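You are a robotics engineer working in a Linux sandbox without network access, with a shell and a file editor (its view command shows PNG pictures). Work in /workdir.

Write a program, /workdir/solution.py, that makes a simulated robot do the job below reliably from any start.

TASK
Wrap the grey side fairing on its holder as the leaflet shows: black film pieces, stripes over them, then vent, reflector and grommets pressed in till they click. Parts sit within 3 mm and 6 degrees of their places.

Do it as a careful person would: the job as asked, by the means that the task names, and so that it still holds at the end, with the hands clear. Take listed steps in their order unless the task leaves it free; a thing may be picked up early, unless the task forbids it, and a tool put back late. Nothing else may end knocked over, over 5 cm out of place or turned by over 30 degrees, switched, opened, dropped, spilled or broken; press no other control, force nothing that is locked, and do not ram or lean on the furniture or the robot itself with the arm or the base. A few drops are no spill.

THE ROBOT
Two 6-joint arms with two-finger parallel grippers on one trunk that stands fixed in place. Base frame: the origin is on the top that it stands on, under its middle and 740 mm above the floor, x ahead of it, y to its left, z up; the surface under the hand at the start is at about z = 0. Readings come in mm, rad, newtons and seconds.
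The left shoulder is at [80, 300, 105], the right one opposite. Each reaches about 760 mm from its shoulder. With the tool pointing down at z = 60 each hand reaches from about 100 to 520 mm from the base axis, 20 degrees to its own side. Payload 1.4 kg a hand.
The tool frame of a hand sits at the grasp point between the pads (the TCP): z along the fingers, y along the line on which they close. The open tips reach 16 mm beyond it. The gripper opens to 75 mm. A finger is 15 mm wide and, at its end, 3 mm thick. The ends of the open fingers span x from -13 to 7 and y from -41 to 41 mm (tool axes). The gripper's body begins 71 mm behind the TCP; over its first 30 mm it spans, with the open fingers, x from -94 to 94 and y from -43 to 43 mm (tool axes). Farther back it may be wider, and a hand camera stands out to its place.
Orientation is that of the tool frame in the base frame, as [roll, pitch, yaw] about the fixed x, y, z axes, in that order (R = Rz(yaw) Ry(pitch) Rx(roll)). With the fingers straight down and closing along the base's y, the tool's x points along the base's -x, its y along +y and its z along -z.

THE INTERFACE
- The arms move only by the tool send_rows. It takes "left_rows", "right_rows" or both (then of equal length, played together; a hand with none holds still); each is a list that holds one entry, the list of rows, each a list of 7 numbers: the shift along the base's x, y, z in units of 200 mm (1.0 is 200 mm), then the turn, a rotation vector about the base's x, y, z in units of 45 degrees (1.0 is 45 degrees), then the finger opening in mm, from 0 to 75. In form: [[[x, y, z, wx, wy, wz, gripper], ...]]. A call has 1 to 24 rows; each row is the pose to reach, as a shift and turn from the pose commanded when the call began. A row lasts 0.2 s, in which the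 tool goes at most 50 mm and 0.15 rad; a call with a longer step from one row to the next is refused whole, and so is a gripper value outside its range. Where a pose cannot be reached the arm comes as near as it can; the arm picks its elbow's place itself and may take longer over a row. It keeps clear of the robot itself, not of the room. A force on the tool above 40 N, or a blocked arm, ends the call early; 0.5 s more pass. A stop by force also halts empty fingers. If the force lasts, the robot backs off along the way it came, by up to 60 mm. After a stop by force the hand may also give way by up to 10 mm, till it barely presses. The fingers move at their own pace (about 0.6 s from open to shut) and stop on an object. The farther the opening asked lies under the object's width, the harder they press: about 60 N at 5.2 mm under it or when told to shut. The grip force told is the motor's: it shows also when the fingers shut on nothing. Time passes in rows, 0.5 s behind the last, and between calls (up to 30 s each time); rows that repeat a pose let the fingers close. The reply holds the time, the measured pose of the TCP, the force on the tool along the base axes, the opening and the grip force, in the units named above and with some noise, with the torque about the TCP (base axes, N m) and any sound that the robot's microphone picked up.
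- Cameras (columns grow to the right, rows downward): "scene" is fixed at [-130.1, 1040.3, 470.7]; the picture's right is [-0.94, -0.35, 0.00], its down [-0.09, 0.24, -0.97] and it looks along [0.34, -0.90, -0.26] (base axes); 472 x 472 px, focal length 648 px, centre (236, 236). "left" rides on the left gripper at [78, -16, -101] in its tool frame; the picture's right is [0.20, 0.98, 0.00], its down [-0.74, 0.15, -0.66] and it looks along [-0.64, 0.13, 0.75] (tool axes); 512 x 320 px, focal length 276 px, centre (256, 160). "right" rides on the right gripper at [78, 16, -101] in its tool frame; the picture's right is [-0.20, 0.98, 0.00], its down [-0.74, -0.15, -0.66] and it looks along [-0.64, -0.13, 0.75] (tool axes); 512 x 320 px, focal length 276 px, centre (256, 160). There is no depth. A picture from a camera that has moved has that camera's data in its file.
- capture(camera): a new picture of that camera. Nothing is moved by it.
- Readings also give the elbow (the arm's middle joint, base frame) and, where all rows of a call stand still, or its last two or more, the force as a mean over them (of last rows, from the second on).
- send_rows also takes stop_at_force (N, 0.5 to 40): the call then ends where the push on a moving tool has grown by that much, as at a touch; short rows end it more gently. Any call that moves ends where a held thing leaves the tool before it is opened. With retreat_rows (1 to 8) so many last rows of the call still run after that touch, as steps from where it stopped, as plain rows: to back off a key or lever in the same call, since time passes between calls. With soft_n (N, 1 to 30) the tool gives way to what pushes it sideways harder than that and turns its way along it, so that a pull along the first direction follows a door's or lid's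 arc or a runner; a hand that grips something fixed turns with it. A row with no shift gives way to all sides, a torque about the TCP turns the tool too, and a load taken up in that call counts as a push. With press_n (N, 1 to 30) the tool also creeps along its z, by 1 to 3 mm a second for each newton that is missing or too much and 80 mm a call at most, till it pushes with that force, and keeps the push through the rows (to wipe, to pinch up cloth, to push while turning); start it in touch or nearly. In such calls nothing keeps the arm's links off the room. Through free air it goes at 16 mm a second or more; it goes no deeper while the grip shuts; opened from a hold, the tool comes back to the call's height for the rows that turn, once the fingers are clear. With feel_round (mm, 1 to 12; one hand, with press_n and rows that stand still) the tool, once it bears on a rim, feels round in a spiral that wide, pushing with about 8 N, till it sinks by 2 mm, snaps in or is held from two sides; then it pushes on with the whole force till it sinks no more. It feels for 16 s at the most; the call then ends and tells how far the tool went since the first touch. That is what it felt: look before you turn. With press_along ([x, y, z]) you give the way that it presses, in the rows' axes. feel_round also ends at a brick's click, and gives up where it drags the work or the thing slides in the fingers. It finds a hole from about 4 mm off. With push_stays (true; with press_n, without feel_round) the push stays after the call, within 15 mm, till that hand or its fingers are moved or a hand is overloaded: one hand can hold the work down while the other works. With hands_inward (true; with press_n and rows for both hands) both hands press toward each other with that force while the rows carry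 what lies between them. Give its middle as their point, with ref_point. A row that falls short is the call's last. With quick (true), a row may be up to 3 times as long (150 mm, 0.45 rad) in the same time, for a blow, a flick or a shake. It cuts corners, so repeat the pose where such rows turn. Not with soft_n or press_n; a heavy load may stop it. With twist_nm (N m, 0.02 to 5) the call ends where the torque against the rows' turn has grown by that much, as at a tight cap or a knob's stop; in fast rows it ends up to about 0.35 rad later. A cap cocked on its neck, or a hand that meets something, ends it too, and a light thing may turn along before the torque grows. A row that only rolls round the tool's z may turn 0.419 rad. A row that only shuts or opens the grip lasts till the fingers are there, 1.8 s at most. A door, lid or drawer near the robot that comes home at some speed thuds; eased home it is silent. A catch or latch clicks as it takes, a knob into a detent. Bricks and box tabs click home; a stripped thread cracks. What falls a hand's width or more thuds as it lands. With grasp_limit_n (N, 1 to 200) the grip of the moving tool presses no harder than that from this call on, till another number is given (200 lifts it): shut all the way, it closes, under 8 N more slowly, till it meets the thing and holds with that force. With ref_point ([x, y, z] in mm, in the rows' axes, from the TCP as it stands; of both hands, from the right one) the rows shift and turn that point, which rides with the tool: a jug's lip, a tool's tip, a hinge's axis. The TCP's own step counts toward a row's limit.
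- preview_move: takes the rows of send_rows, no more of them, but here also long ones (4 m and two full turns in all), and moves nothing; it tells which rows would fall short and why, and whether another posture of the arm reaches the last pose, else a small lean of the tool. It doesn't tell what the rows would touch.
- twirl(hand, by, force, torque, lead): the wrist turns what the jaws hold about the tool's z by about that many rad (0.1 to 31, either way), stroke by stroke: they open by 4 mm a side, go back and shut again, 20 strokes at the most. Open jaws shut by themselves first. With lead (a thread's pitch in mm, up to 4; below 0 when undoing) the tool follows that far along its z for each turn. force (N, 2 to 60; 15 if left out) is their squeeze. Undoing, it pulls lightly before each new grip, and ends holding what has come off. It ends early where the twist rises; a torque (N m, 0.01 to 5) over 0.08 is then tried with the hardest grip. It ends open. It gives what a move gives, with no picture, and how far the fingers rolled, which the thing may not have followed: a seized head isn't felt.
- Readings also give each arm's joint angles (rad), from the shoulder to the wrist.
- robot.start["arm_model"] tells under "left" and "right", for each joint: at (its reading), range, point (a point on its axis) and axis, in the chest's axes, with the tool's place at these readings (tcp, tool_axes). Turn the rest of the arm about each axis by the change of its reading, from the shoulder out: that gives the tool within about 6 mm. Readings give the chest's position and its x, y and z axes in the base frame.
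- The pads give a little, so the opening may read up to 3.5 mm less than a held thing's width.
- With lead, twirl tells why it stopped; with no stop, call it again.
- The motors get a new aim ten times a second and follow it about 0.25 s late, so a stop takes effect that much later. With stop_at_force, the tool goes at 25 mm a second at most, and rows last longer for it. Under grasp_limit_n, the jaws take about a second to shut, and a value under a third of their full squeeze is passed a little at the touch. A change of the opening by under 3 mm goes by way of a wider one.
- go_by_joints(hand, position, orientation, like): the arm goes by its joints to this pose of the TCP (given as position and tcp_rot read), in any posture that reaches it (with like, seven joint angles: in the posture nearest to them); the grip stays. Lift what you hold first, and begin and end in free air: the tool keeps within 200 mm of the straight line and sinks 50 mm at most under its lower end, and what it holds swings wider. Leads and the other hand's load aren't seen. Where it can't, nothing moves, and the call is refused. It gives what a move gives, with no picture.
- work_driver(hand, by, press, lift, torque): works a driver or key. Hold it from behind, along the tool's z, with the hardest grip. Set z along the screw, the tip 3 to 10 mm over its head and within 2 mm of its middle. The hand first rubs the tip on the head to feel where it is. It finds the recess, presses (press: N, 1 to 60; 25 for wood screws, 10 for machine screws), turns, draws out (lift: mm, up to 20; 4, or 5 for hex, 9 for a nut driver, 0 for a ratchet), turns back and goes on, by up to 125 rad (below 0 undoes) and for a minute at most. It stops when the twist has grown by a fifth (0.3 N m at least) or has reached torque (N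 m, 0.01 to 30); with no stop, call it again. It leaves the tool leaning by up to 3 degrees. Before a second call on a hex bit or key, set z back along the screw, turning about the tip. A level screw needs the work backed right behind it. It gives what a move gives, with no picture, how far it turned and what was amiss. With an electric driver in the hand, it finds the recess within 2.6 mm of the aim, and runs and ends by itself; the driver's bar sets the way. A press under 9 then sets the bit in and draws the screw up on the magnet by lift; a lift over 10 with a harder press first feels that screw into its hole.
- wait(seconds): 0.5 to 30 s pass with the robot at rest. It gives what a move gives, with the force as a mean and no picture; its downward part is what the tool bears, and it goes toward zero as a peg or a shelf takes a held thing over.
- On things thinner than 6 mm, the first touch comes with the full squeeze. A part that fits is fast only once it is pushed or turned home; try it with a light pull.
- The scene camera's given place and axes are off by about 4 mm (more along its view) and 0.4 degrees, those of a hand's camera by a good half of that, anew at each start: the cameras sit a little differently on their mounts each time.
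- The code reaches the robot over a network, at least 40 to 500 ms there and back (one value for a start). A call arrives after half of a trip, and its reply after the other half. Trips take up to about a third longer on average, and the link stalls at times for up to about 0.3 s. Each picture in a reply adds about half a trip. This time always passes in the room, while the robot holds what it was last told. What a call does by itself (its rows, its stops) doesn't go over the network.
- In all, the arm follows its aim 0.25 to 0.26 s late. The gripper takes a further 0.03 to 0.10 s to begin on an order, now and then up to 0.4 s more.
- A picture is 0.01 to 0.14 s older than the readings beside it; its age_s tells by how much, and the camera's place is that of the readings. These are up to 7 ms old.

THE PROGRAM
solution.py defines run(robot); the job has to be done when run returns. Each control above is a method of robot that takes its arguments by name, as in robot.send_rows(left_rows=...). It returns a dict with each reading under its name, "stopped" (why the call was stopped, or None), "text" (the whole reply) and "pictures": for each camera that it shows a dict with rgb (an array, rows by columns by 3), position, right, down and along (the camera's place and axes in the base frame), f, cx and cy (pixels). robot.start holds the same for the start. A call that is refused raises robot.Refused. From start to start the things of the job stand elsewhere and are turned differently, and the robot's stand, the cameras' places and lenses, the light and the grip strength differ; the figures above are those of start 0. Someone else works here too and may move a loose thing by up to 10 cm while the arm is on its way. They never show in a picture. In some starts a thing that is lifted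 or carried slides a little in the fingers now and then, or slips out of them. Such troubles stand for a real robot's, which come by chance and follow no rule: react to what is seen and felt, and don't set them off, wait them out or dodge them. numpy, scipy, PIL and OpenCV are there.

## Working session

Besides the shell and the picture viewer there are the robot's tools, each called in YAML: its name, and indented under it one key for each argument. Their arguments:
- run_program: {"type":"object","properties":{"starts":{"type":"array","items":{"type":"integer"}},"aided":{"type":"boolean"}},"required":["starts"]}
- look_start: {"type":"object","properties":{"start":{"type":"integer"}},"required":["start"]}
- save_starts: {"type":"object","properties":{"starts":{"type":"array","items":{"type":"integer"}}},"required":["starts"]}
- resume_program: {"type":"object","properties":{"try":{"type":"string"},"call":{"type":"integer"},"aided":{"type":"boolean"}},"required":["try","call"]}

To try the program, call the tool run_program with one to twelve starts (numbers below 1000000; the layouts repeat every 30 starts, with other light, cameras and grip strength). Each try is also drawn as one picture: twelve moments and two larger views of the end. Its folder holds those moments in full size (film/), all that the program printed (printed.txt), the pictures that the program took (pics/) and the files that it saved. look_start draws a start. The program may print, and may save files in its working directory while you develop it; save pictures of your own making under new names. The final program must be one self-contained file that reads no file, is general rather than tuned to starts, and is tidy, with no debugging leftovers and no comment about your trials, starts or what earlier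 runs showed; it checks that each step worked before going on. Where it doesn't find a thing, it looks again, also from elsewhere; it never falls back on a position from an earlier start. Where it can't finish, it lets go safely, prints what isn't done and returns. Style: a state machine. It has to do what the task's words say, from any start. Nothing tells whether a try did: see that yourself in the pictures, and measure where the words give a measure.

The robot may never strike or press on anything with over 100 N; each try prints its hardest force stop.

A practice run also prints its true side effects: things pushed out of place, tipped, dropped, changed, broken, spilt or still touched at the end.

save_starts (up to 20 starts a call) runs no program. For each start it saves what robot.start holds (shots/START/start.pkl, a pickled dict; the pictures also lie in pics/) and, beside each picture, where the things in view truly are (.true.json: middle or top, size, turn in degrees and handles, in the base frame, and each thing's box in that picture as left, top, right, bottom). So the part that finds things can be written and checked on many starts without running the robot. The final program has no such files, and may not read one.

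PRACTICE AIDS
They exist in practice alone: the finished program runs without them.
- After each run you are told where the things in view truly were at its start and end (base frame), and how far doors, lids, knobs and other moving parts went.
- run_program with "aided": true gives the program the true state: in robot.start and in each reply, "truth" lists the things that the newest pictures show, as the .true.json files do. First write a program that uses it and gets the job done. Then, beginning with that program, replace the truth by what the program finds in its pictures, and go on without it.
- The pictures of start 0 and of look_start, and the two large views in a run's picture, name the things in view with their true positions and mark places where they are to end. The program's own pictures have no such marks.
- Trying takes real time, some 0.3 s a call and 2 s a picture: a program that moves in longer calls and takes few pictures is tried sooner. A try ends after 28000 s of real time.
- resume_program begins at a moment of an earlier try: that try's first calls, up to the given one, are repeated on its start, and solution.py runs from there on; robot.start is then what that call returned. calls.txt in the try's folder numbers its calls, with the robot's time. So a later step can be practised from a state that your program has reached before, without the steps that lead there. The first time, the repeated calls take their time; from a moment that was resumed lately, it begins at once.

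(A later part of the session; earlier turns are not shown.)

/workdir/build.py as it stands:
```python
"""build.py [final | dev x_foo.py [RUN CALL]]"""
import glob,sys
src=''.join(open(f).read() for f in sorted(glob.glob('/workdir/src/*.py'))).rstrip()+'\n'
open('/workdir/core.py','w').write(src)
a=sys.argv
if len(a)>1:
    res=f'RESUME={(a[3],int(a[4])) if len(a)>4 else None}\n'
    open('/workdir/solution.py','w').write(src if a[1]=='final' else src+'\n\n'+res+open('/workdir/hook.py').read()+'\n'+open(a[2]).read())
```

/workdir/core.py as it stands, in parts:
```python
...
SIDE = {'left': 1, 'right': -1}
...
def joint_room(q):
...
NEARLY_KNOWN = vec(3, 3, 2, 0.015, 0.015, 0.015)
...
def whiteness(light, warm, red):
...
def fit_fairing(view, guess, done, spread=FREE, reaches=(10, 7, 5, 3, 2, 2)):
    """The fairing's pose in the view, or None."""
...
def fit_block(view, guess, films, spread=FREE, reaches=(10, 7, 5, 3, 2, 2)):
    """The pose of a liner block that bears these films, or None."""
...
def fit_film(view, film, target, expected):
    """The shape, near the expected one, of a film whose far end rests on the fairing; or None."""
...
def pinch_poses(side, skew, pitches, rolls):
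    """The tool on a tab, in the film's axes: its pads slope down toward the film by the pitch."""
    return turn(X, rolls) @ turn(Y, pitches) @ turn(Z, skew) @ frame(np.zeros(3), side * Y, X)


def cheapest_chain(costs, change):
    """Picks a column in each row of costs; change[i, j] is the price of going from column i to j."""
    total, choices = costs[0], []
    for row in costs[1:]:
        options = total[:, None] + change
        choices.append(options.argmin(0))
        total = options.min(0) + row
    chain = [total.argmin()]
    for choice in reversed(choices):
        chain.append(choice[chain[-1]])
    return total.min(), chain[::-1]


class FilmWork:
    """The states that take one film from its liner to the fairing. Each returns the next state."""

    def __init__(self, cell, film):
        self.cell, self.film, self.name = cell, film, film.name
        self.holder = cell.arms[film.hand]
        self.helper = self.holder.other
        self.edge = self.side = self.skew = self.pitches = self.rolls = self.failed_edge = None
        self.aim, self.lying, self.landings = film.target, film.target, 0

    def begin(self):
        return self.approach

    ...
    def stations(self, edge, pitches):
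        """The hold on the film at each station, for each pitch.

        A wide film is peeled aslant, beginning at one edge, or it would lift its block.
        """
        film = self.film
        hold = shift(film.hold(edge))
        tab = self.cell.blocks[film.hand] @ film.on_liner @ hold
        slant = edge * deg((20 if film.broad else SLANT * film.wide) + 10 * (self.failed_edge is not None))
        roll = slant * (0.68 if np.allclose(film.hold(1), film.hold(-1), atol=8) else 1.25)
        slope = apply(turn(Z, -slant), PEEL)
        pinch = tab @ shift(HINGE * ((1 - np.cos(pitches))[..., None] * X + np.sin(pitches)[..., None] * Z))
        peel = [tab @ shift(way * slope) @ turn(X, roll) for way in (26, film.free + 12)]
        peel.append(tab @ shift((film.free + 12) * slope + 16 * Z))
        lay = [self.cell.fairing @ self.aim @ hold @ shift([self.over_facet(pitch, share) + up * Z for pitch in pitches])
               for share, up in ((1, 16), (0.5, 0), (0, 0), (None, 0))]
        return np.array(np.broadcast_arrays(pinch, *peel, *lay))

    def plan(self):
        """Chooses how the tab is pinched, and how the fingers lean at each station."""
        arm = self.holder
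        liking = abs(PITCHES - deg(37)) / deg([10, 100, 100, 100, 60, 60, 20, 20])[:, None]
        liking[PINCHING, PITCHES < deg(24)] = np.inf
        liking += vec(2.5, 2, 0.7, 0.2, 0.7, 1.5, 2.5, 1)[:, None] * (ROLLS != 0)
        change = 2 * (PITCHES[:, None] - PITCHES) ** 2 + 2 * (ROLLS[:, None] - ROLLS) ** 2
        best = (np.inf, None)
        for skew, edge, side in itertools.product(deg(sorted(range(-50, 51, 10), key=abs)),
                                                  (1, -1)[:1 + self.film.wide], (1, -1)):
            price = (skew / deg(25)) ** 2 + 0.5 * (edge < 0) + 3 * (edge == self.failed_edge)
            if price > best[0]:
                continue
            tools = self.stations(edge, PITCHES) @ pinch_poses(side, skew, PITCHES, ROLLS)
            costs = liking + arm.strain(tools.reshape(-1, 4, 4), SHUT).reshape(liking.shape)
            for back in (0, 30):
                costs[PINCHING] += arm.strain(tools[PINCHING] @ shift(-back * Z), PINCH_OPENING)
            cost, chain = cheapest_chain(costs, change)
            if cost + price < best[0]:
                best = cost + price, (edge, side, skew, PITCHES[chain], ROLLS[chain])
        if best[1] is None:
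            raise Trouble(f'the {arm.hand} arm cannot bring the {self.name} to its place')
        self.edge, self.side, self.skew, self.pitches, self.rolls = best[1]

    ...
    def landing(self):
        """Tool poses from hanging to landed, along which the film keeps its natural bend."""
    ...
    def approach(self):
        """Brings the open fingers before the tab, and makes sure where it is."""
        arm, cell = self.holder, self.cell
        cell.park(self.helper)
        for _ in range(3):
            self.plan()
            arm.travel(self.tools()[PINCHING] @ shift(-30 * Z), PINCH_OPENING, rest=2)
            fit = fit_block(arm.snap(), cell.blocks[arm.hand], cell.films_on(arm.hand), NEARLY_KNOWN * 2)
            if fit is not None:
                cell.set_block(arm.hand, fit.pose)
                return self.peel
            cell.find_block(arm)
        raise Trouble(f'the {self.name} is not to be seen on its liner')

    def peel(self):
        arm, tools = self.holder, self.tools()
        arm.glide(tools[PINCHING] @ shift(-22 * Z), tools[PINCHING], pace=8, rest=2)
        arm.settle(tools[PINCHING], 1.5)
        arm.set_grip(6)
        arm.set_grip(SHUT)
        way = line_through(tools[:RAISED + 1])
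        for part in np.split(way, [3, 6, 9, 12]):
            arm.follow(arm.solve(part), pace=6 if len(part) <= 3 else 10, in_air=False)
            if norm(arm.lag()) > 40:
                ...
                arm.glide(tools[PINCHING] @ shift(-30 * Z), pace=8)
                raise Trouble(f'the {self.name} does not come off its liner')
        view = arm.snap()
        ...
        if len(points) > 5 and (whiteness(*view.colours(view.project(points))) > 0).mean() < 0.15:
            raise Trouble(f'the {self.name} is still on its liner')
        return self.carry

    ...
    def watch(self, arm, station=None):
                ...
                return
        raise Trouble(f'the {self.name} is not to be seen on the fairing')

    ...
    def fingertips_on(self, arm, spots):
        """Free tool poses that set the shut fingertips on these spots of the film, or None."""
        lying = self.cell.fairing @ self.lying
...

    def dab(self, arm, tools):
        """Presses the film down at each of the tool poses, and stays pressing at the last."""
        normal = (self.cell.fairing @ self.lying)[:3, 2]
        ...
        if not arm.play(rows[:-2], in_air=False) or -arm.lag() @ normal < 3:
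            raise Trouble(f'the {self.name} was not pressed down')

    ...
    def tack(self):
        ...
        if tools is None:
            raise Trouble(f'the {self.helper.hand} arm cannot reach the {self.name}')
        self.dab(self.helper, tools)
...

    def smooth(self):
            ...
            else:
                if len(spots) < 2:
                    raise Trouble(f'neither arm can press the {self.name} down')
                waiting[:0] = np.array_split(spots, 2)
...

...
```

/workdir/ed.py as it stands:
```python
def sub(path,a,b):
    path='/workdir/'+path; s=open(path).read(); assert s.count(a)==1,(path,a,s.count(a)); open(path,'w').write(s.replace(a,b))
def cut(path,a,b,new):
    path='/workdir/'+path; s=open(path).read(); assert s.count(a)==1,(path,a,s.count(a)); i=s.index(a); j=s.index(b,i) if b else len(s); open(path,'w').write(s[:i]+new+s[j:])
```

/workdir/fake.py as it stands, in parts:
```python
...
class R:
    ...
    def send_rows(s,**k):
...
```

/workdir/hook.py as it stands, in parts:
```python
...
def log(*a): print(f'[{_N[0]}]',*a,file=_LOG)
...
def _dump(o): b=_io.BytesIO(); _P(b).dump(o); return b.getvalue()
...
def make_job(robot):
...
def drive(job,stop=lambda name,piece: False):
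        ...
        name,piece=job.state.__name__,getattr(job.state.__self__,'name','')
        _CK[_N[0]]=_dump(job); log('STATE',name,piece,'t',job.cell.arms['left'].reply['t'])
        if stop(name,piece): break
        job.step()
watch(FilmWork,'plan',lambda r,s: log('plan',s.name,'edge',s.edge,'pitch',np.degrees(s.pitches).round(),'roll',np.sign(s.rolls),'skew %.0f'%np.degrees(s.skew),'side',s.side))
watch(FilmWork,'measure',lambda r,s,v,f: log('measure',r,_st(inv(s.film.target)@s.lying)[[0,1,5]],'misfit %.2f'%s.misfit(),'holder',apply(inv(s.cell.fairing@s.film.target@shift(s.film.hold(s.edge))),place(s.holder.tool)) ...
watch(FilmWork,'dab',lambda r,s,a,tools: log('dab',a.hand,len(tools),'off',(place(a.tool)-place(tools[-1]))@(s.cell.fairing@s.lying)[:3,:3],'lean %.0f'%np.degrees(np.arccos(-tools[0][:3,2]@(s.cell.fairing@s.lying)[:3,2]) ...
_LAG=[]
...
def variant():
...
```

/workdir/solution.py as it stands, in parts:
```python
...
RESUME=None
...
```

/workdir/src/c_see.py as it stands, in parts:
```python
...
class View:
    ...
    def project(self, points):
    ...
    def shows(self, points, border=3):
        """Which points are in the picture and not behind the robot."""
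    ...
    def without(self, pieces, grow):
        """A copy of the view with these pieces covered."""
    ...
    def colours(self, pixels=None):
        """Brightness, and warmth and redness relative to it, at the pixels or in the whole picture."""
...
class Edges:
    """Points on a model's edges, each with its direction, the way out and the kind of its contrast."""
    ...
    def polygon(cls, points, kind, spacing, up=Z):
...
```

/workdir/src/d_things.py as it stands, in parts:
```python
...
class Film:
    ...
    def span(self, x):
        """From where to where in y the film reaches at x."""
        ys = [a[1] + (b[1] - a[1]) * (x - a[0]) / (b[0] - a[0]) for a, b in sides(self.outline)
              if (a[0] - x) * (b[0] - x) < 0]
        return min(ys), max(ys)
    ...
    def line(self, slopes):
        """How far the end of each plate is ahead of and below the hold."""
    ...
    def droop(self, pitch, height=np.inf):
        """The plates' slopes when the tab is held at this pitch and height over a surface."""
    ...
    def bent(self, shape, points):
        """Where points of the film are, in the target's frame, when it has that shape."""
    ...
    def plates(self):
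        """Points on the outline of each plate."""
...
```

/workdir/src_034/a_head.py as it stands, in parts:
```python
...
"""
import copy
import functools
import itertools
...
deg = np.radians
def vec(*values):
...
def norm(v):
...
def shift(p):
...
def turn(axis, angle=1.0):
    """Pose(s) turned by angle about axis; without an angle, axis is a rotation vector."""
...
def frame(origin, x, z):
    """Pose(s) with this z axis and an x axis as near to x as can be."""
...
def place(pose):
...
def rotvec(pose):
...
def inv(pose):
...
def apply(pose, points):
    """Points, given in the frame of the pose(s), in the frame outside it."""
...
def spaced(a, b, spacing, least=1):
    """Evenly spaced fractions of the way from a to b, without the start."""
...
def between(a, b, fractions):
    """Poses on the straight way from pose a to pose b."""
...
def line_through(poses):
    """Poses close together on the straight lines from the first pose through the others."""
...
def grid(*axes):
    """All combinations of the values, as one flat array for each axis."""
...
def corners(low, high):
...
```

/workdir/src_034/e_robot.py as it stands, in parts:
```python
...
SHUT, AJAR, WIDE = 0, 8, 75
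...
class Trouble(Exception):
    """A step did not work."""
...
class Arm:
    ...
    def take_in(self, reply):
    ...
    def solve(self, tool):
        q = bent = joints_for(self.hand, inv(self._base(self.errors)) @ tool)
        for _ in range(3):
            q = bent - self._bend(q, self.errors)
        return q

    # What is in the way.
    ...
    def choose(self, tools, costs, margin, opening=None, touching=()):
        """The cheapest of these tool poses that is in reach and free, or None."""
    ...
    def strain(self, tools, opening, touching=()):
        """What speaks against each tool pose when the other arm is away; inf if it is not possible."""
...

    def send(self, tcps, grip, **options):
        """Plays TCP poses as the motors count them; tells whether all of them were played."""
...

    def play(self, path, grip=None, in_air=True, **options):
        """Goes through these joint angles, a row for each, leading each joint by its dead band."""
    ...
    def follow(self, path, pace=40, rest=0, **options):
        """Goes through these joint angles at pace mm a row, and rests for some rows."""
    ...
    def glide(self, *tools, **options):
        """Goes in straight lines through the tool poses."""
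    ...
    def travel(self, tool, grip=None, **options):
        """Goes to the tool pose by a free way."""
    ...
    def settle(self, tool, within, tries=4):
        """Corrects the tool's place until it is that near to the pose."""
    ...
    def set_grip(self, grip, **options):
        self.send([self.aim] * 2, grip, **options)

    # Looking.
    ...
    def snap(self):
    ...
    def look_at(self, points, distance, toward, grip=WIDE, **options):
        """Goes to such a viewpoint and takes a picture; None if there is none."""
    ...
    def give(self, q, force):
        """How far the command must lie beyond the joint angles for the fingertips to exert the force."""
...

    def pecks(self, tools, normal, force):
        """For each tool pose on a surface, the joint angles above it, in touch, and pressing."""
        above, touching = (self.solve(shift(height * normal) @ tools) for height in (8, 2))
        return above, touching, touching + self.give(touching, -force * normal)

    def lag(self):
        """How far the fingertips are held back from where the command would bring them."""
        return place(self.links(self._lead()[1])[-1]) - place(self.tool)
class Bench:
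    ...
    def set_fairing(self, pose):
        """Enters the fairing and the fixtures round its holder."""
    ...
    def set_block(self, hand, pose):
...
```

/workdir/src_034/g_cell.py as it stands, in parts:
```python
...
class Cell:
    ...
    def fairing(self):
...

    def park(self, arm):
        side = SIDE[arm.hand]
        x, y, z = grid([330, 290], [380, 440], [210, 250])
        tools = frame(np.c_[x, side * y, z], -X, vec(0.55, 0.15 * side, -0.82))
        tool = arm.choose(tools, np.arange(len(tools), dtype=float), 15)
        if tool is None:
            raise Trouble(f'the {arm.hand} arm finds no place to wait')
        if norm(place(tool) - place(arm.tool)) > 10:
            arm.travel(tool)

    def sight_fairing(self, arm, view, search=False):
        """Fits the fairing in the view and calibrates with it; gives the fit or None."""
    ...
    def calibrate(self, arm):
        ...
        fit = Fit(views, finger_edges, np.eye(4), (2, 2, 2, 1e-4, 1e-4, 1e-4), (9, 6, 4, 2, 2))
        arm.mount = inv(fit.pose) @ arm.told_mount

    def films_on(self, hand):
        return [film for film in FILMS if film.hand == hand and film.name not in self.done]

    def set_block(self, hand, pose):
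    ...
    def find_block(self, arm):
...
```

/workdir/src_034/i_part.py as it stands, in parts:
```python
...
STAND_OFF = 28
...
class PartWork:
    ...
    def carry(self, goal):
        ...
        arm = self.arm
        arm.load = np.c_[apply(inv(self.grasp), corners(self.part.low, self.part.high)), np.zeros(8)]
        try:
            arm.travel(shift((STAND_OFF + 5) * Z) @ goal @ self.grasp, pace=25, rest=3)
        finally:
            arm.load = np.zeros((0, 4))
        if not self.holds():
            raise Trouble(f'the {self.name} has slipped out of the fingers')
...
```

View /workdir/v/m.png

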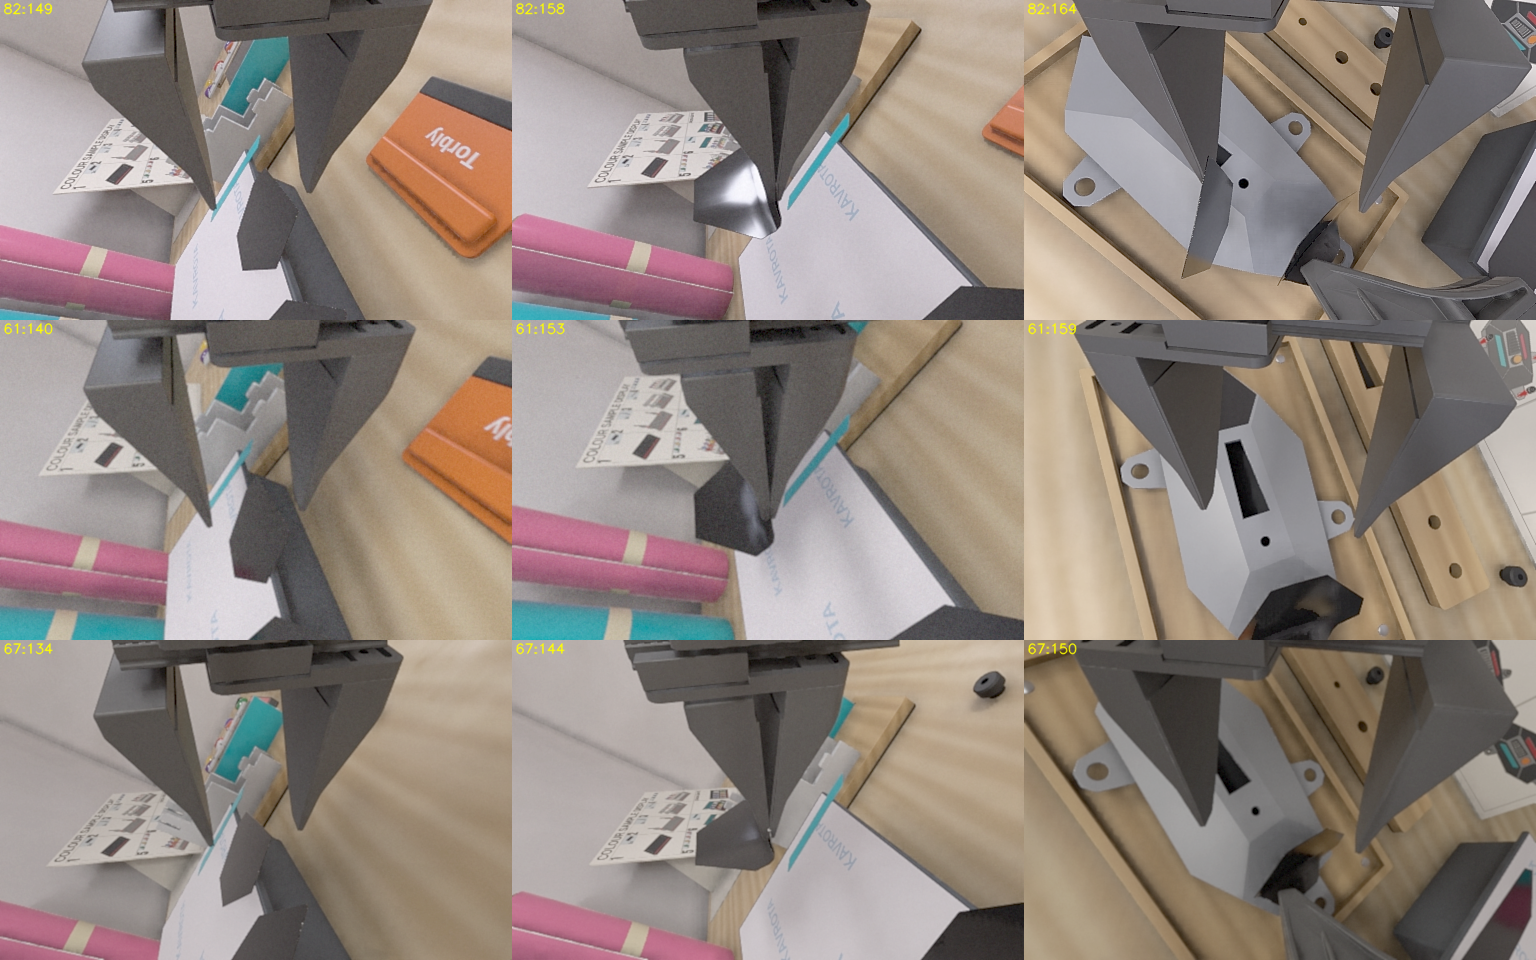

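```bash
cd /workdir && cat > src/h_film.py <<'E'
# ------------------------------------------------------------------------------ sticking films

PITCHES, ROLLS = grid(deg(np.arange(15, 71, 5)), deg([0, -14, 14]))
PINCH_OPENING = 44
# The open fingers reach this far beyond the pinch, and lift the tab as they draw back and shut.
SCOOP = 12
# A film is peeled along this slope (ahead and up, for each mm of its length).
PEEL = vec(0.66, 0, 0.94)
# The stations of the holding hand.
PINCHING, STARTED, PEELED, RAISED, HANGING, SINKING, LANDED, LOW = range(8)
# Heights of the tab as shares of the way from lowest to hanging free: at the last four stations,
# and where the film is measured on its way down.
SHARES = (1, 0.6, 0.25, 0)
LEVELS = (0.7, 0.6, 0.5, 0.42, 0.34, 0.26, 0.18, 0.1, 0)
PRESS = 6


def pinch_poses(side, skew, pitches, rolls):
    """The tool on a tab, in the film's axes: its pads slope down toward the film by the pitch."""
    return turn(X, rolls) @ turn(Y, pitches) @ turn(Z, skew) @ frame(np.zeros(3), side * Y, X)


def scooping(side, skew):
    """From the pinch to where the open fingers begin to shut, in the tool's frame."""
    return shift(SCOOP * vec(-side * np.sin(skew), 0, np.cos(skew)))


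def cheapest_chain(costs, change):
    """Picks a column in each row of costs; change[i, j] is the price of going from column i to j."""
    total, choices = costs[0], []
    for row in costs[1:]:
        options = total[:, None] + change
        choices.append(options.argmin(0))
        total = options.min(0) + row
    chain = [total.argmin()]
    for choice in reversed(choices):
        chain.append(choice[chain[-1]])
    return total.min(), chain[::-1]


class FilmWork:
    """The states that take one film from its liner to the fairing. Each returns the next state.

    One arm holds the film's tab. The other, the helper, watches it land and pins it down.
    """

    def __init__(self, cell, film):
        self.cell, self.film, self.name = cell, film, film.name
        self.holder = cell.arms[film.hand]
        self.helper = self.holder.other
        self.edge = self.side = self.skew = self.pitches = self.rolls = self.failed_edge = None
        self.offset, self.level, self.repeats, self.landings = np.zeros(3), 0, 0, 0
        self.fairing = self.shape = self.waiting = None

    def begin(self):
        return self.approach

    @property
    def target(self):
        return self.cell.fairing @ self.film.target

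    @property
    def lying(self):
        """The film's pose on the fairing, as last seen."""
        x, y, heading = self.shape[:3]
        return self.film.target @ shift([x, y, 0]) @ turn(Z, heading)

    # Planning.

    def natural(self, pitch, share):
        """The shape that the film should have at that height. Its far end trails in from beyond its place."""
        film, lowest = self.film, 4 + 10 * np.sin(pitch)
        height = lowest + share * (film.line(film.droop(pitch))[-1, 1] - lowest)
        return np.r_[(4 + 0.08 * film.free) * max(2 * share - 1, 0), 0, 0, 0, film.droop(pitch, height)]

    def stations(self, edge, pitches):
        """The hold on the film at each station, for each pitch.

        A broad film is peeled aslant, beginning at one edge, or it would lift its block.
        """
        film, hold = self.film, self.film.hold(edge)
        tab = self.cell.blocks[film.hand] @ film.on_liner @ shift(hold)
        slant = edge * deg(20 * film.broad + 10 * film.wide * (self.failed_edge is not None))
        roll = slant * (0.68 if np.allclose(film.hold(1), film.hold(-1), atol=8) else 1.25)
        slope = apply(turn(Z, -slant), PEEL)
        pinch = tab @ shift(film.hinge * ((1 - np.cos(pitches))[..., None] * X + np.sin(pitches)[..., None] * Z))
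        peel = [tab @ shift(way * slope) @ turn(X, roll) for way in (34, film.free + 12)]
        peel.append(tab @ shift((film.free + 12) * slope + 16 * Z))
        lay = [self.target @ shift([film.bent(self.natural(pitch, share), hold) + 16 * Z * (share == 1)
                                    for pitch in pitches]) for share in SHARES]
        return np.array(np.broadcast_arrays(pinch, *peel, *lay))

    def plan(self):
        """Chooses how the tab is pinched, and how the fingers lean at each station."""
        arm = self.holder
        liking = abs(PITCHES - deg(37)) / deg([10, 100, 100, 100, 60, 40, 20, 20])[:, None]
        liking[PINCHING] += np.where(PITCHES < deg(24), np.inf, np.maximum(PITCHES - deg(45), 0) / deg(2))
        liking += vec(2.5, 2, 0.7, 0.2, 0.7, 1.5, 2.5, 1)[:, None] * (ROLLS != 0)
        change = 2 * (PITCHES[:, None] - PITCHES) ** 2 + 2 * (ROLLS[:, None] - ROLLS) ** 2
        stations = {edge: self.stations(edge, PITCHES) for edge in (1, -1)[:1 + self.film.wide]}
        best = (np.inf, None)
        for skew, edge, side in itertools.product(deg(sorted(range(-60, 61, 10), key=abs)), stations, (1, -1)):
            price = (skew / deg(25)) ** 2 + 0.5 * (edge < 0) + 3 * (edge == self.failed_edge)
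            if price > best[0]:
                continue
            tools = stations[edge] @ pinch_poses(side, skew, PITCHES, ROLLS)
            costs = liking + arm.strain(tools.reshape(-1, 4, 4), SHUT).reshape(liking.shape)
            for away in (scooping(side, skew), shift(-30 * Z)):
                costs[PINCHING] += arm.strain(tools[PINCHING] @ away, PINCH_OPENING)
            cost, chain = cheapest_chain(costs, change)
            if cost + price < best[0]:
                best = cost + price, (edge, side, skew, PITCHES[chain], ROLLS[chain])
        if best[1] is None:
            raise Trouble(f'the {arm.hand} arm cannot bring the {self.name} to its place')
        self.edge, self.side, self.skew, self.pitches, self.rolls = best[1]

    def tools(self):
        holds = self.stations(self.edge, self.pitches).diagonal().transpose(2, 0, 1)
        return holds @ pinch_poses(self.side, self.skew, self.pitches, self.rolls)

    def attitude(self, share):
        return [np.interp(share, SHARES[::-1], angles[:RAISED:-1]) for angles in (self.pitches, self.rolls)]

    def expected(self, share):
        return self.natural(self.attitude(share)[0], share)

    def over_facet(self, share, up=0):
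        """The holder's tool pose at that height over the facet, with all that has been corrected."""
        hold = self.film.bent(self.expected(share), self.film.hold(self.edge))
        return self.target @ shift(hold + self.offset + up * Z) @ pinch_poses(self.side, self.skew, *self.attitude(share))

    # Taking the film.

    def see_block(self, spread):
        """Brings the block's pose up to date with the holder's camera; tells whether it was found."""
        arm, cell = self.holder, self.cell
        fit = fit_block(arm.snap(), cell.blocks[arm.hand], cell.films_on(arm.hand), spread)
        if fit is not None:
            cell.set_block(arm.hand, fit.pose)
        return fit is not None

    def approach(self):
        """Brings the open fingers before the tab, and makes sure where it is."""
        self.cell.park(self.helper)
        for _ in range(3):
            self.plan()
            self.holder.travel(self.tools()[PINCHING] @ shift(-30 * Z), PINCH_OPENING, rest=2)
            if self.see_block(2 * NEARLY_KNOWN):
                return self.pinch
            self.cell.find_block(self.holder)
        raise Trouble(f'the {self.name} is not to be seen on its liner')

    def pinch(self):
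        arm = self.holder
        arm.glide(self.tools()[PINCHING] @ shift(-22 * Z), self.tools()[PINCHING], pace=8, rest=2)
        self.see_block(NEARLY_KNOWN)
        pinch = self.tools()[PINCHING]
        deep = pinch @ scooping(self.side, self.skew)
        arm.glide(deep, pace=5, rest=2)
        arm.play(arm.solve(between(deep, pinch, np.arange(1, 11) / 10)), 4, gradually=True)
        arm.settle(pinch, 1.2, 2)
        arm.set_grip(SHUT)
        return self.peel

    def peel(self):
        """Lifts the plate behind the tab straight up first, for pushed along itself it would jam."""
        arm, tools = self.holder, self.tools()
        upward = shift(apply(self.cell.blocks[arm.hand], vec(5, 0, 14)) - place(self.cell.blocks[arm.hand]))
        way = line_through([tools[PINCHING], upward @ tools[PINCHING], *tools[STARTED:RAISED + 1]])
        for part in np.split(way, [3, 6, 9, 12]):
            arm.follow(arm.solve(part), pace=6 if len(part) <= 3 else 10, in_air=False)
            if norm(arm.lag()) > 40:
                self.failed_edge = self.edge
                arm.glide(tools[PINCHING], pace=4, in_air=False)
                arm.set_grip(PINCH_OPENING)
                arm.glide(tools[PINCHING] @ shift(-30 * Z), pace=8)
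                raise Trouble(f'the {self.name} does not come off its liner')
        view = arm.snap()
        points = apply(self.cell.blocks[arm.hand] @ self.film.on_liner, self.film.spots(5, 4))
        points = points[view.shows(points)]
        if len(points) > 5 and (whiteness(*view.colours(view.project(points))) > 0).mean() < 0.15:
            raise Trouble(f'the {self.name} is still on its liner')
        return self.carry

    def carry(self):
        arm, (pitch, roll) = self.holder, (self.pitches[RAISED], self.rolls[RAISED])
        ahead, down = self.film.line(self.film.droop(pitch)).T
        hanging = apply(inv(pinch_poses(self.side, self.skew, pitch, roll)), np.c_[ahead, 0 * ahead, -down])
        with arm.carrying(hanging, 8):
            arm.travel(self.over_facet(1, 16), pace=25, rest=4)
        return self.land

    # Putting it in its place.

    def measure(self, view, expected):
        """Sees which shape the film has on the fairing; tells whether it was found."""
        film, cell = self.film, self.cell
        bare = view.without(apply(self.target, film.bent(expected, film.plates())), 6)
        fit = fit_fairing(bare, self.fairing, cell.done, 2 * NEARLY_KNOWN, (7, 5, 3, 2, 2))
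        if fit is not None:
            self.fairing = fit.pose
        elif self.fairing is cell.fairing:
            return False
        shape = fit_film(view, film, self.fairing @ film.target, expected)
        if shape is not None:
            self.shape = shape
        return shape is not None

    def watch(self, arm, *shapes):
        """Finds a place from where an arm's camera sees the film in these shapes, and measures the first."""
        film, target = self.film, self.target
        outline = Edges.polygon(film.outline, film.kind, 10).points
        points = np.vstack([apply(target, film.bent(shape, outline[outline[:, 0] > film.held + 6]) + 2 * Z)
                            for shape in shapes])
        for aside in (0.15 * X, 0.6 * X, -0.3 * X, 0.15 * X - 0.5 * target[:3, 0]):
            view = arm.look_at(points, 200, aside - 0.45 * target[:3, 0] - target[:3, 2])
            self.fairing = self.cell.fairing
            if view is not None and self.measure(view, shapes[0]):
                return
        raise Trouble(f'the {self.name} is not to be seen on the fairing')

    def land(self):
        """Trails the film's far end onto the fairing."""
        way = [self.over_facet(1, 16), *map(self.over_facet, (1, 0.96, 0.88, 0.78, LEVELS[0]))]
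        self.holder.claim = list(self.holder.solve(np.array([way[0], self.over_facet(0.5), self.over_facet(0)])))
        self.holder.glide(*way, pace=8, rest=2, in_air=False)
        self.level, self.landings = 0, self.landings + 1
        return self.steer

    def steer(self):
        """One step down, with the hold corrected by what the helper sees. The far end slides
        along while it slopes; once it lies flat its glue clings."""
        film, arm, share = self.film, self.holder, LEVELS[self.level]
        expected, hold = self.expected(share), film.hold(self.edge)
        if self.shape is None or not self.measure(self.helper.snap(), expected):
            self.watch(self.helper, expected, self.expected(0))
        astray = (film.bent(self.shape, film.tip) - film.bent(expected, film.tip))[:2]
        held_at, wanted = film.bent(self.shape, hold), film.bent(expected, hold)
        fingers = apply(inv(self.target), place(arm.tool))
        slope = self.shape[-1]
        if slope < deg(3) and share < 0.55:
            if norm(astray * (1, 0.75)) > 1.4 + 0.4 * self.landings:
                return self.lift
            self.offset[1] = fingers[1] - held_at[1]
            miss = abs(held_at[1] - wanted[1]) / 1.2 if share == 0 else 0
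        else:
            error = shift(np.r_[self.shape[:2] - expected[:2], 0]) @ turn(Z, self.shape[2])
            self.offset[:2] = (apply(inv(error), fingers) - wanted)[:2]
            self.correct_skew(-self.shape[2] / np.cos(self.attitude(share)[0]))
            miss = max(norm(astray), abs(held_at[1] - wanted[1]) / 1.5) / (1 + 20 * max(slope - deg(12), 0))
        self.offset[2] = np.clip((self.offset[2] + fingers[2] - held_at[2]) / 2, -4, 4)
        if miss > 1 + 0.12 * self.repeats:
            self.repeats += 1
        elif share == 0:
            return self.pin
        else:
            self.level, self.repeats = self.level + 1, 0
        arm.glide(self.over_facet(LEVELS[self.level]), pace=5, rest=2, in_air=False)
        return self.steer

    def correct_skew(self, angle):
        """Turns the hand about its pads, as far as its joints let it."""
        skew = self.skew
        for part in (0.8, 0.4, 0):
            self.skew = skew + part * angle
            if joint_room(self.holder.solve(np.array([self.over_facet(share) for share in SHARES[1:]]))).min() > 0.01:
                break

    def lift(self):
        """The film clings in a wrong place, so it is lifted off for a better landing."""
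        shares = [share for share in LEVELS[:self.level][::-1]] + [0.85, 1]
        self.holder.glide(*map(self.over_facet, shares), self.over_facet(1, 16), pace=10, rest=3)
        return self.land

    # Sticking it down.

    def fingertips_on(self, arm, spots):
        """Free tool poses that set the shut fingertips on these spots of the film, or None."""
        lying = self.cell.fairing @ self.lying
        return arm.fingertips_on(apply(lying, spots), lying[:3, 2])

    def dab(self, arm, tools):
        """Presses the film down at each of the tool poses, and stays pressing at the last."""
        normal = self.target[:3, 2]
        arm.travel(shift(20 * normal) @ tools[0], SHUT)
        arm.glide(shift(9 * normal) @ tools[0], pace=8, rest=1)
        pecks = arm.pecks(tools, normal, PRESS)
        for _ in range(len(pecks) + 2):
            some, last = pecks[:3], len(pecks) <= 3
            if arm.play(some.reshape(-1, 6)[:-2 if last else None], in_air=False):
                if last and -arm.lag() @ normal > 3:
                    return
                pecks = pecks[-1:] if last else pecks[3:]
        raise Trouble(f'the {self.name} was not pressed down')

    def lift_off(self, arm, tool):
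        arm.glide(tool, shift(22 * self.target[:3, 2]) @ tool, pace=10, rest=1)

    def pin(self):
        """The helper pins the film's far end down while the holder lets go, or it would go with the finger."""
        film, holder, normal = self.film, self.holder, self.target[:3, 2]
        away = shift(5 * normal) @ holder.tool @ shift(-30 * Z)
        holder.claim = [holder.solve(away)]
        xs = film.length / 2 - np.arange(8, max(0.3 * film.free, 18), 9)
        spots = np.c_[xs, [np.mean(film.span(x)) for x in xs], 0 * xs]
        tools = next((t for n in range(len(xs), 0, -1)
                      if (t := self.fingertips_on(self.helper, spots[:n])) is not None), None)
        if tools is None:
            raise Trouble(f'the {self.helper.hand} arm cannot reach the {self.name}')
        self.dab(self.helper, tools)
        holder.set_grip(AJAR)
        holder.glide(away, pace=8)
        holder.claim = []
        self.lift_off(self.helper, tools[-1])
        self.waiting = [film.spots(SPACING, 4.5)[::-1]]
        return self.smooth

    def smooth(self):
        """Presses the film down, from its far end to its tab, as much of it as one arm reaches."""
        spots = self.waiting[0]
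        for arm in (self.helper, self.holder):
            self.cell.park(arm.other)
            tools = self.fingertips_on(arm, spots)
            if tools is not None:
                self.dab(arm, tools)
                self.lift_off(arm, tools[-1])
                del self.waiting[0]
                return self.smooth if self.waiting else self.check
        if len(spots) < 2:
            raise Trouble(f'neither arm can press the {self.name} down')
        self.waiting[:1] = np.array_split(spots, 2)
        return self.smooth

    def check(self):
        self.cell.park(self.holder)
        self.watch(self.helper, 0 * self.shape)
        self.cell.done[self.name] = self.lying
        return None


SPACING = 12


E
python3 - <<'E'
from ed import *
sub('src/d_things.py',"if (a[0] - x) * (b[0] - x) < 0]","if (a[0] <= x) != (b[0] <= x)]")
sub('src/a_head.py',"import copy\n","import contextlib\nimport copy\n")
cut('src/e_robot.py','    def send(self','    def play(self','''    def send(self, tcps, grip, gradually=False, **options):
        """Plays TCP poses as the motors count them; tells whether all of them were played."""
        rows = []
        for a, b in zip([self.aim, *tcps], tcps):
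            length = max(norm(place(b) - place(a)) / 48, norm(rotvec(b @ inv(a))) / 0.145)
            rows.extend(between(a, b, spaced([0], [length], 1)))
        grips = np.linspace(self.grip if gradually else grip, grip, len(rows) + 1)[1:].clip(SHUT, WIDE)
        for begin in range(0, len(rows), 24):
            part = np.array(rows[begin:begin + 24])
            steps = np.c_[(place(part) - place(self.aim)) / 200, rotvec(part @ inv(self.aim)) / deg(45),
                          grips[begin:begin + 24]]
            reply = self.robot.send_rows(**{self.hand + '_rows': [steps.tolist()]}, **options)
            self.take_in(reply)
            self.other.take_in(reply)
            self.aim, self.grip = part[-1], steps[-1, 6]
            self.heard += str(reply.get('heard', ''))
            if reply['stopped'] or 'out of reach' in reply['text']:
                self.aim = self.tcp
                return False
        return True

''')
sub('src/e_robot.py','''        self.send([self.aim] * 2, grip, **options)
''','''        """Opens or shuts the fingers; a stop halts them, so they are then told again."""
        for _ in range(3):
            if self.send([self.aim] * 2, grip, **options):
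                break

    @contextlib.contextmanager
    def carrying(self, points, radius=0):
        """Counts balls round these points of the tool's frame as a part of the arm."""
        self.load = np.c_[points, np.full(len(points), radius)]
        try:
            yield
        finally:
            self.load = np.zeros((0, 4))
''')
cut('src/e_robot.py','    def pecks(self','    def lag(self','''    def pecks(self, tools, normal, force):
        """For each tool pose on a surface, the joint angles of rows that press there and lift off again."""
        above, touching = (self.solve(shift(height * normal) @ tools) for height in (7, 1.5))
        pressing = [touching + self.give(touching, -share * force * normal) for share in (0.3, 1, 1)]
        return np.stack([above, touching, *pressing, touching, above], 1)

''')
sub('src/e_robot.py','''        for _ in range(3):
            self._improve()

    def _improve(self):''','''        for _ in range(3):
            self.improve()

    def improve(self):''')
sub('src/g_cell.py','''        arm.mount = inv(fit.pose) @ arm.told_mount
''','''        arm.mount = inv(fit.pose) @ arm.told_mount
        for _ in range(3):
            self.calibration.improve()
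        self.bench.set_fairing(self.fairing)
''')
cut('src/g_cell.py','    def park(self','    def sight_fairing','''    def park(self, arm):
        side = SIDE[arm.hand]
        ahead, x, y, z = grid([0.55, 0.75], [330, 290, 370], [380, 440, 320], [210, 250, 290])
        tools = frame(np.c_[x, side * y, z], -X, np.c_[ahead, 0 * x + 0.15 * side, 0 * x - 0.82])
        tool = arm.choose(tools, np.arange(len(tools), dtype=float), 15)
        if tool is None:
            raise Trouble(f'the {arm.hand} arm finds no place to wait')
        if norm(place(tool) - place(arm.tool)) > 10:
            arm.travel(tool)

''')
sub('src/i_part.py','''        arm.load = np.c_[apply(inv(self.grasp), corners(self.part.low, self.part.high)), np.zeros(8)]
        try:
            arm.travel(shift((STAND_OFF + 5) * Z) @ goal @ self.grasp, pace=25, rest=3)
        finally:
            arm.load = np.zeros((0, 4))
''','''        with arm.carrying(apply(inv(self.grasp), corners(self.part.low, self.part.high))):
            arm.travel(shift((STAND_OFF + 5) * Z) @ goal @ self.grasp, pace=25, rest=3)
''')
E
python3 build.py; cat scene.py; time python3 t_plan.py
```

```text
"""a Cell with the true poses of a layout, for planning tests"""
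from core import *
import pickle, tl
np.set_printoptions(precision=2,suppress=True,linewidth=200)
FIX={7:(318,-241),13:(318,9),17:(318,9),26:(318,9)}
RB={8:(451,-378,-96),21:(454,-399,-87),23:(459,-430,-90)}
class R:
    def __init__(s,i): s.start=pickle.load(open(f'/workdir/shots/{i}/start.pkl','rb'))
def cell(i,cls=Cell):
    c=cls(R(i)); T=tl.things(i); f=[t for t in T if 'grey side' in t['name']]
    if f: F=shift([*f[0]['centre'][:2],0])
    else:
        for n,off in (('slotted rack',(67,-524)),('fittings board',(157,11)),('side fairing leaflet',(351,11))):
            g=[t for t in T if t['name']==n]
            if g: F=shift([*(vec(*g[0]['centre'][:2])-off),0]); break
    if i in FIX: F=shift([*FIX[i],0])
    c.calibration.fairing=F@turn(Z,deg(-90)); c.bench.set_fairing(c.fairing); del c.bench.solids['unknown']
    for t in T:
        if t['name']=='liner block':
            h='left' if t['centre'][1]>F[1,3] else 'right'; c.blocks[h]=shift([*t['centre'][:2],0])@turn(Z,deg(t['yaw']+90)); c.bench.set_block(h,c.blocks[h])
    if i in RB: c.set_block('right',shift([*RB[i][:2],0])@turn(Z,deg(RB[i][2]+90)))
    c.things=T
    return c

def why(a,q,opening):
    c,r=a.balls(q[None],opening); d={n:(s.distance(c[0])-r) for n,s in a.bench.solids.items()}; n=min(d,key=lambda n:d[n].min())
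    return f'q {np.degrees(q).round()} jroom {joint_room(q):.2f} room {a.room(q[None],opening,alone=True)[0]:.1f} {n} {d[n].min():.1f} ball {d[n].argmin()}/{len(r)}'
0 +1+1 p45/30 s20 r00000000 | +1-1 p50/40 s-20 r00000001 | +1+1 p55/45 s0 r00000000 | +1+1 p35/55 s0 r00000000 | +1-1 p50/45 s-10 r00000000 | +1+1 p40/60 s-10 r10000011
1 +1+1 p35/35 s0 r00000000 | +1-1 p35/35 s0 r00000000 | +1-1 p35/50 s-10 r00000000 | +1+1 p35/50 s0 r00000000 | +1-1 p35/35 s0 r00000000 | +1+1 p35/35 s-10 r00000000
2 +1+1 p35/35 s0 r00000000 | +1-1 p35/35 s0 r00000000 | +1-1 p35/55 s10 r00000000 | +1+1 p35/40 s-20 r00000000 | +1-1 p35/35 s0 r00000000 | +1+1 p35/45 s-30 r00000000
3 +1+1 p35/35 s0 r00000000 | +1-1 p35/35 s0 r00000000 | +1-1 p35/50 s20 r00000000 | +1+1 p35/40 s-20 r00000000 | +1-1 p35/35 s0 r00000000 | +1+1 p35/35 s-10 r00000000
4 +1+1 p35/35 s0 r00000000 | +1-1 p35/40 s-10 r00000000 | +1-1 p35/55 s10 r00000000 | +1+1 p35/40 s-30 r00000000 | +1-1 p35/35 s0 r00000000 | +1+1 p35/35 s-10 r00000000
5 +1+1 p35/35 s0 r00000000 | +1+1 p35/35 s20 r00000000 | +1-1 p40/45 s0 r00000000 | +1+1 p35/55 s-20 r00000000 | +1+1 p35/35 s10 r00000000 | +1+1 p35/35 s-10 r00000000
6 +1+1 p35/35 s0 r00000000 | +1-1 p35/35 s0 r00000000 | +1-1 p35/35 s20 r00000000 | +1+1 p35/55 s-10 r00000000 | +1-1 p35/35 s0 r00000000 | +1+1 p35/35 s0 r00000000
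7 +1+1 p35/40 s10 r00000000 | +1+1 p35/35 s10 r00000000 | +1+1 p35/45 s10 r00000000 | +1+1 p35/40 s-30 r00000000 | +1+1 p35/35 s0 r00000000 | +1+1 p35/35 s-10 r00000000
8 +1+1 p35/35 s0 r00000000 | +1-1 p35/35 s0 r00000000 | +1-1 p35/45 s0 r00000000 | +1+1 p35/40 s-20 r00000000 | +1-1 p35/35 s0 r00000000 | +1+1 p35/35 s0 r00000000
9 +1+1 p35/35 s20 r00000000 | +1-1 p70/35 s-10 r10000111 | +1-1 p40/60 s0 r00000000 | -1+1 p35/60 s0 r00000000 | +1-1 p40/35 s10 r00000000 | +1+1 p35/35 s0 r00000000
10 +1+1 p35/35 s0 r00000000 | +1+1 p35/35 s20 r00000000 | +1-1 p35/45 s0 r00000000 | +1+1 p35/40 s-30 r00000000 | +1-1 p35/35 s0 r00000000 | +1+1 p35/35 s0 r00000000
11 +1+1 p35/35 s0 r00000000 | +1+1 p35/35 s30 r00000000 | +1-1 p35/40 s0 r00000000 | +1+1 p35/40 s-30 r00000000 | +1-1 p35/35 s0 r00000000 | +1+1 p35/35 s0 r00000000
12 +1+1 p35/35 s0 r00000000 | +1-1 p35/35 s0 r00000000 | +1-1 p35/45 s0 r00000000 | +1+1 p35/55 s10 r00000000 | +1-1 p35/35 s0 r00000000 | +1+1 p35/35 s-10 r00000000
13 +1+1 p35/35 s0 r00000000 | +1-1 p35/35 s0 r00000000 | +1-1 p35/55 s10 r00000000 | +1+1 p40/60 s0 r00000000 | +1-1 p35/35 s0 r00000000 | +1+1 p35/35 s0 r00000000
14 +1+1 p35/35 s0 r00000000 | +1-1 p35/35 s0 r00000000 | +1-1 p35/45 s0 r00000000 | +1+1 p35/55 s-20 r00000000 | +1-1 p35/35 s0 r00000000 | +1+1 p35/35 s0 r00000000
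15 +1+1 p35/35 s0 r00000000 | +1+1 p35/35 s20 r00000000 | +1+1 p35/40 s20 r00000000 | +1+1 p35/50 s0 r00000000 | +1-1 p35/35 s0 r00000000 | +1+1 p35/35 s-10 r00000000
16 +1+1 p35/35 s0 r00000000 | +1+1 p35/35 s20 r00000000 | +1-1 p35/60 s0 r00000000 | +1+1 p35/40 s-20 r00000000 | +1-1 p35/35 s0 r00000000 | +1+1 p35/35 s0 r00000000
17 +1+1 p35/35 s0 r00000000 | +1-1 p35/35 s10 r00000000 | +1-1 p35/50 s20 r00000000 | +1+1 p35/40 s-20 r00000000 | +1-1 p35/35 s0 r00000000 | +1+1 p35/35 s-10 r00000000
18 +1+1 p35/35 s0 r00000000 | +1+1 p40/35 s30 r00000000 | +1-1 p35/60 s0 r00000000 | +1+1 p35/50 s0 r00000000 | +1-1 p35/35 s0 r00000000 | +1+1 p35/35 s0 r00000000
19 +1+1 p35/35 s0 r00000000 | +1-1 p35/35 s0 r00000000 | +1-1 p35/35 s30 r00000000 | +1+1 p35/50 s0 r00000000 | +1-1 p35/35 s0 r00000000 | +1+1 p35/35 s-10 r00000000
20 +1+1 p35/55 s20 r00000000 | +1+1 p35/35 s10 r00000000 | +1-1 p35/45 s0 r00000000 | -1+1 p35/55 s-10 r00000000 | +1+1 p35/35 s0 r00000000 | +1+1 p35/55 s-20 r00000000
21 +1+1 p35/35 s0 r00000000 | +1+1 p35/30 s10 r00000000 | +1-1 p45/50 s-30 r00001000 | +1+1 p35/40 s-30 r00000000 | +1+1 p45/35 s30 r00000000 | +1+1 p35/35 s-10 r00000000
22 +1+1 p35/35 s0 r00000000 | +1-1 p40/35 s0 r00000000 | +1-1 p35/40 s0 r00000000 | +1+1 p35/40 s-20 r00000000 | +1-1 p35/35 s0 r00000000 | +1+1 p35/35 s-10 r00000000
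23 +1+1 p35/35 s0 r00000000 | +1+1 p45/35 s10 r00000000 | +1-1 p40/55 s10 r00000000 | +1+1 p35/45 s-20 r00000000 | +1-1 p35/35 s0 r00000000 | +1+1 p35/35 s-10 r00000000
24 +1+1 p35/35 s0 r00000000 | +1+1 p35/35 s10 r00000000 | +1-1 p35/55 s-10 r00000000 | +1+1 p35/50 s-30 r00000000 | +1-1 p35/35 s0 r00000000 | +1+1 p35/35 s-10 r00000000
25 +1+1 p35/35 s0 r00000000 | +1+1 p40/30 s20 r00000000 | +1-1 p45/40 s-20 r10000000 | +1+1 p35/40 s-20 r00000000 | +1-1 p60/35 s0 r00000000 | +1+1 p35/35 s-10 r00000000
26 +1+1 p35/35 s0 r00000000 | +1-1 p40/35 s-10 r00000000 | +1-1 p45/45 s0 r00000000 | +1+1 p35/50 s0 r00000000 | +1-1 p40/35 s0 r00000000 | +1+1 p35/35 s-10 r00000000
27 +1+1 p35/35 s0 r00000000 | +1-1 p40/35 s0 r00000000 | +1-1 p35/45 s-10 r00000000 | +1+1 p35/40 s-20 r00000000 | +1-1 p35/35 s0 r00000000 | +1+1 p35/35 s-10 r00000000
28 +1+1 p35/35 s0 r00000000 | +1-1 p40/35 s0 r00000000 | +1-1 p35/55 s10 r00000000 | +1+1 p35/55 s-10 r00000000 | +1-1 p35/35 s0 r00000000 | +1+1 p35/35 s-20 r00000000
29 +1+1 p35/35 s0 r00000000 | +1+1 p35/35 s20 r00000000 | +1+1 p35/40 s20 r00000000 | +1+1 p35/55 s-20 r00000000 | +1-1 p35/35 s0 r00000000 | +1+1 p35/35 s-20 r00000000
real	3m4.845s
user	3m2.250s
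sys	0m2.655s
```

```bash
cd /workdir && python3 - <<'E'
from ed import *
cut('hook.py',"watch(FilmWork,'measure'","watch(FilmWork,'dab'",'''def _meas(r,s,v,ex):
    if not r: log('measure FAILED'); return
    f=s.film; h=f.hold(s.edge); ta=f.bent(s.shape,f.tip)-f.bent(ex,f.tip); tb=f.bent(s.shape,h)-f.bent(ex,h)
    if not ex[4:].any(): log('FINAL',s.name,'x y deg',s.shape[:3]*(1,1,57.3),'corner %.1f'%norm(f.bent(s.shape,f.outline)-f.outline).max()); return
    log('meas L%.2f r%d'%(LEVELS[s.level],s.repeats),'tip %5.1f %5.1f'%tuple(ta[:2]),'tab %5.1f %5.1f %5.1f'%tuple(tb),'hd %4.1f'%np.degrees(s.shape[2]),'sl %2.0f'%np.degrees(s.shape[-1]),'off',s.offset.round(1),'skew %.0f'%np.degrees(s.skew),'F' if s.fairing is not s.cell.fairing else '-')
watch(FilmWork,'measure',_meas)
def _blk(s,spread,f=FilmWork.see_block):
    a=s.tools()[PINCHING]; r=f(s,spread); b=s.tools()[PINCHING]; B=s.cell.blocks[s.holder.hand][:3,:3]
    log('see_block',r,'moved',(place(b)-place(a))@B,'tool off',(place(s.holder.tool)-place(b))@B); return r
FilmWork.see_block=_blk
''')
sub('hook.py',"_CK[_N[0]]=_dump(job); log('STATE',name,piece,'t',job.cell.arms['left'].reply['t'])","_CK[_N[0]]=_dump(job)\n        if name!='steer': log('STATE',name,piece,'t',job.cell.arms['left'].reply['t'])")
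E
cat > x_film.py <<'E'

@dev
def run(robot):
    global SPACING
    job=make_job(robot); v=variant()%3
    SPACING=18
    if not RESUME: job.queue=[job.queue[i] for i in ((0,5,3),(1,4,2),(2,3,0))[v]]
    drive(job)
E
python3 build.py dev x_film.py && python3 -c "import solution" && rm -f log.txt
```

```text
(no output)
```

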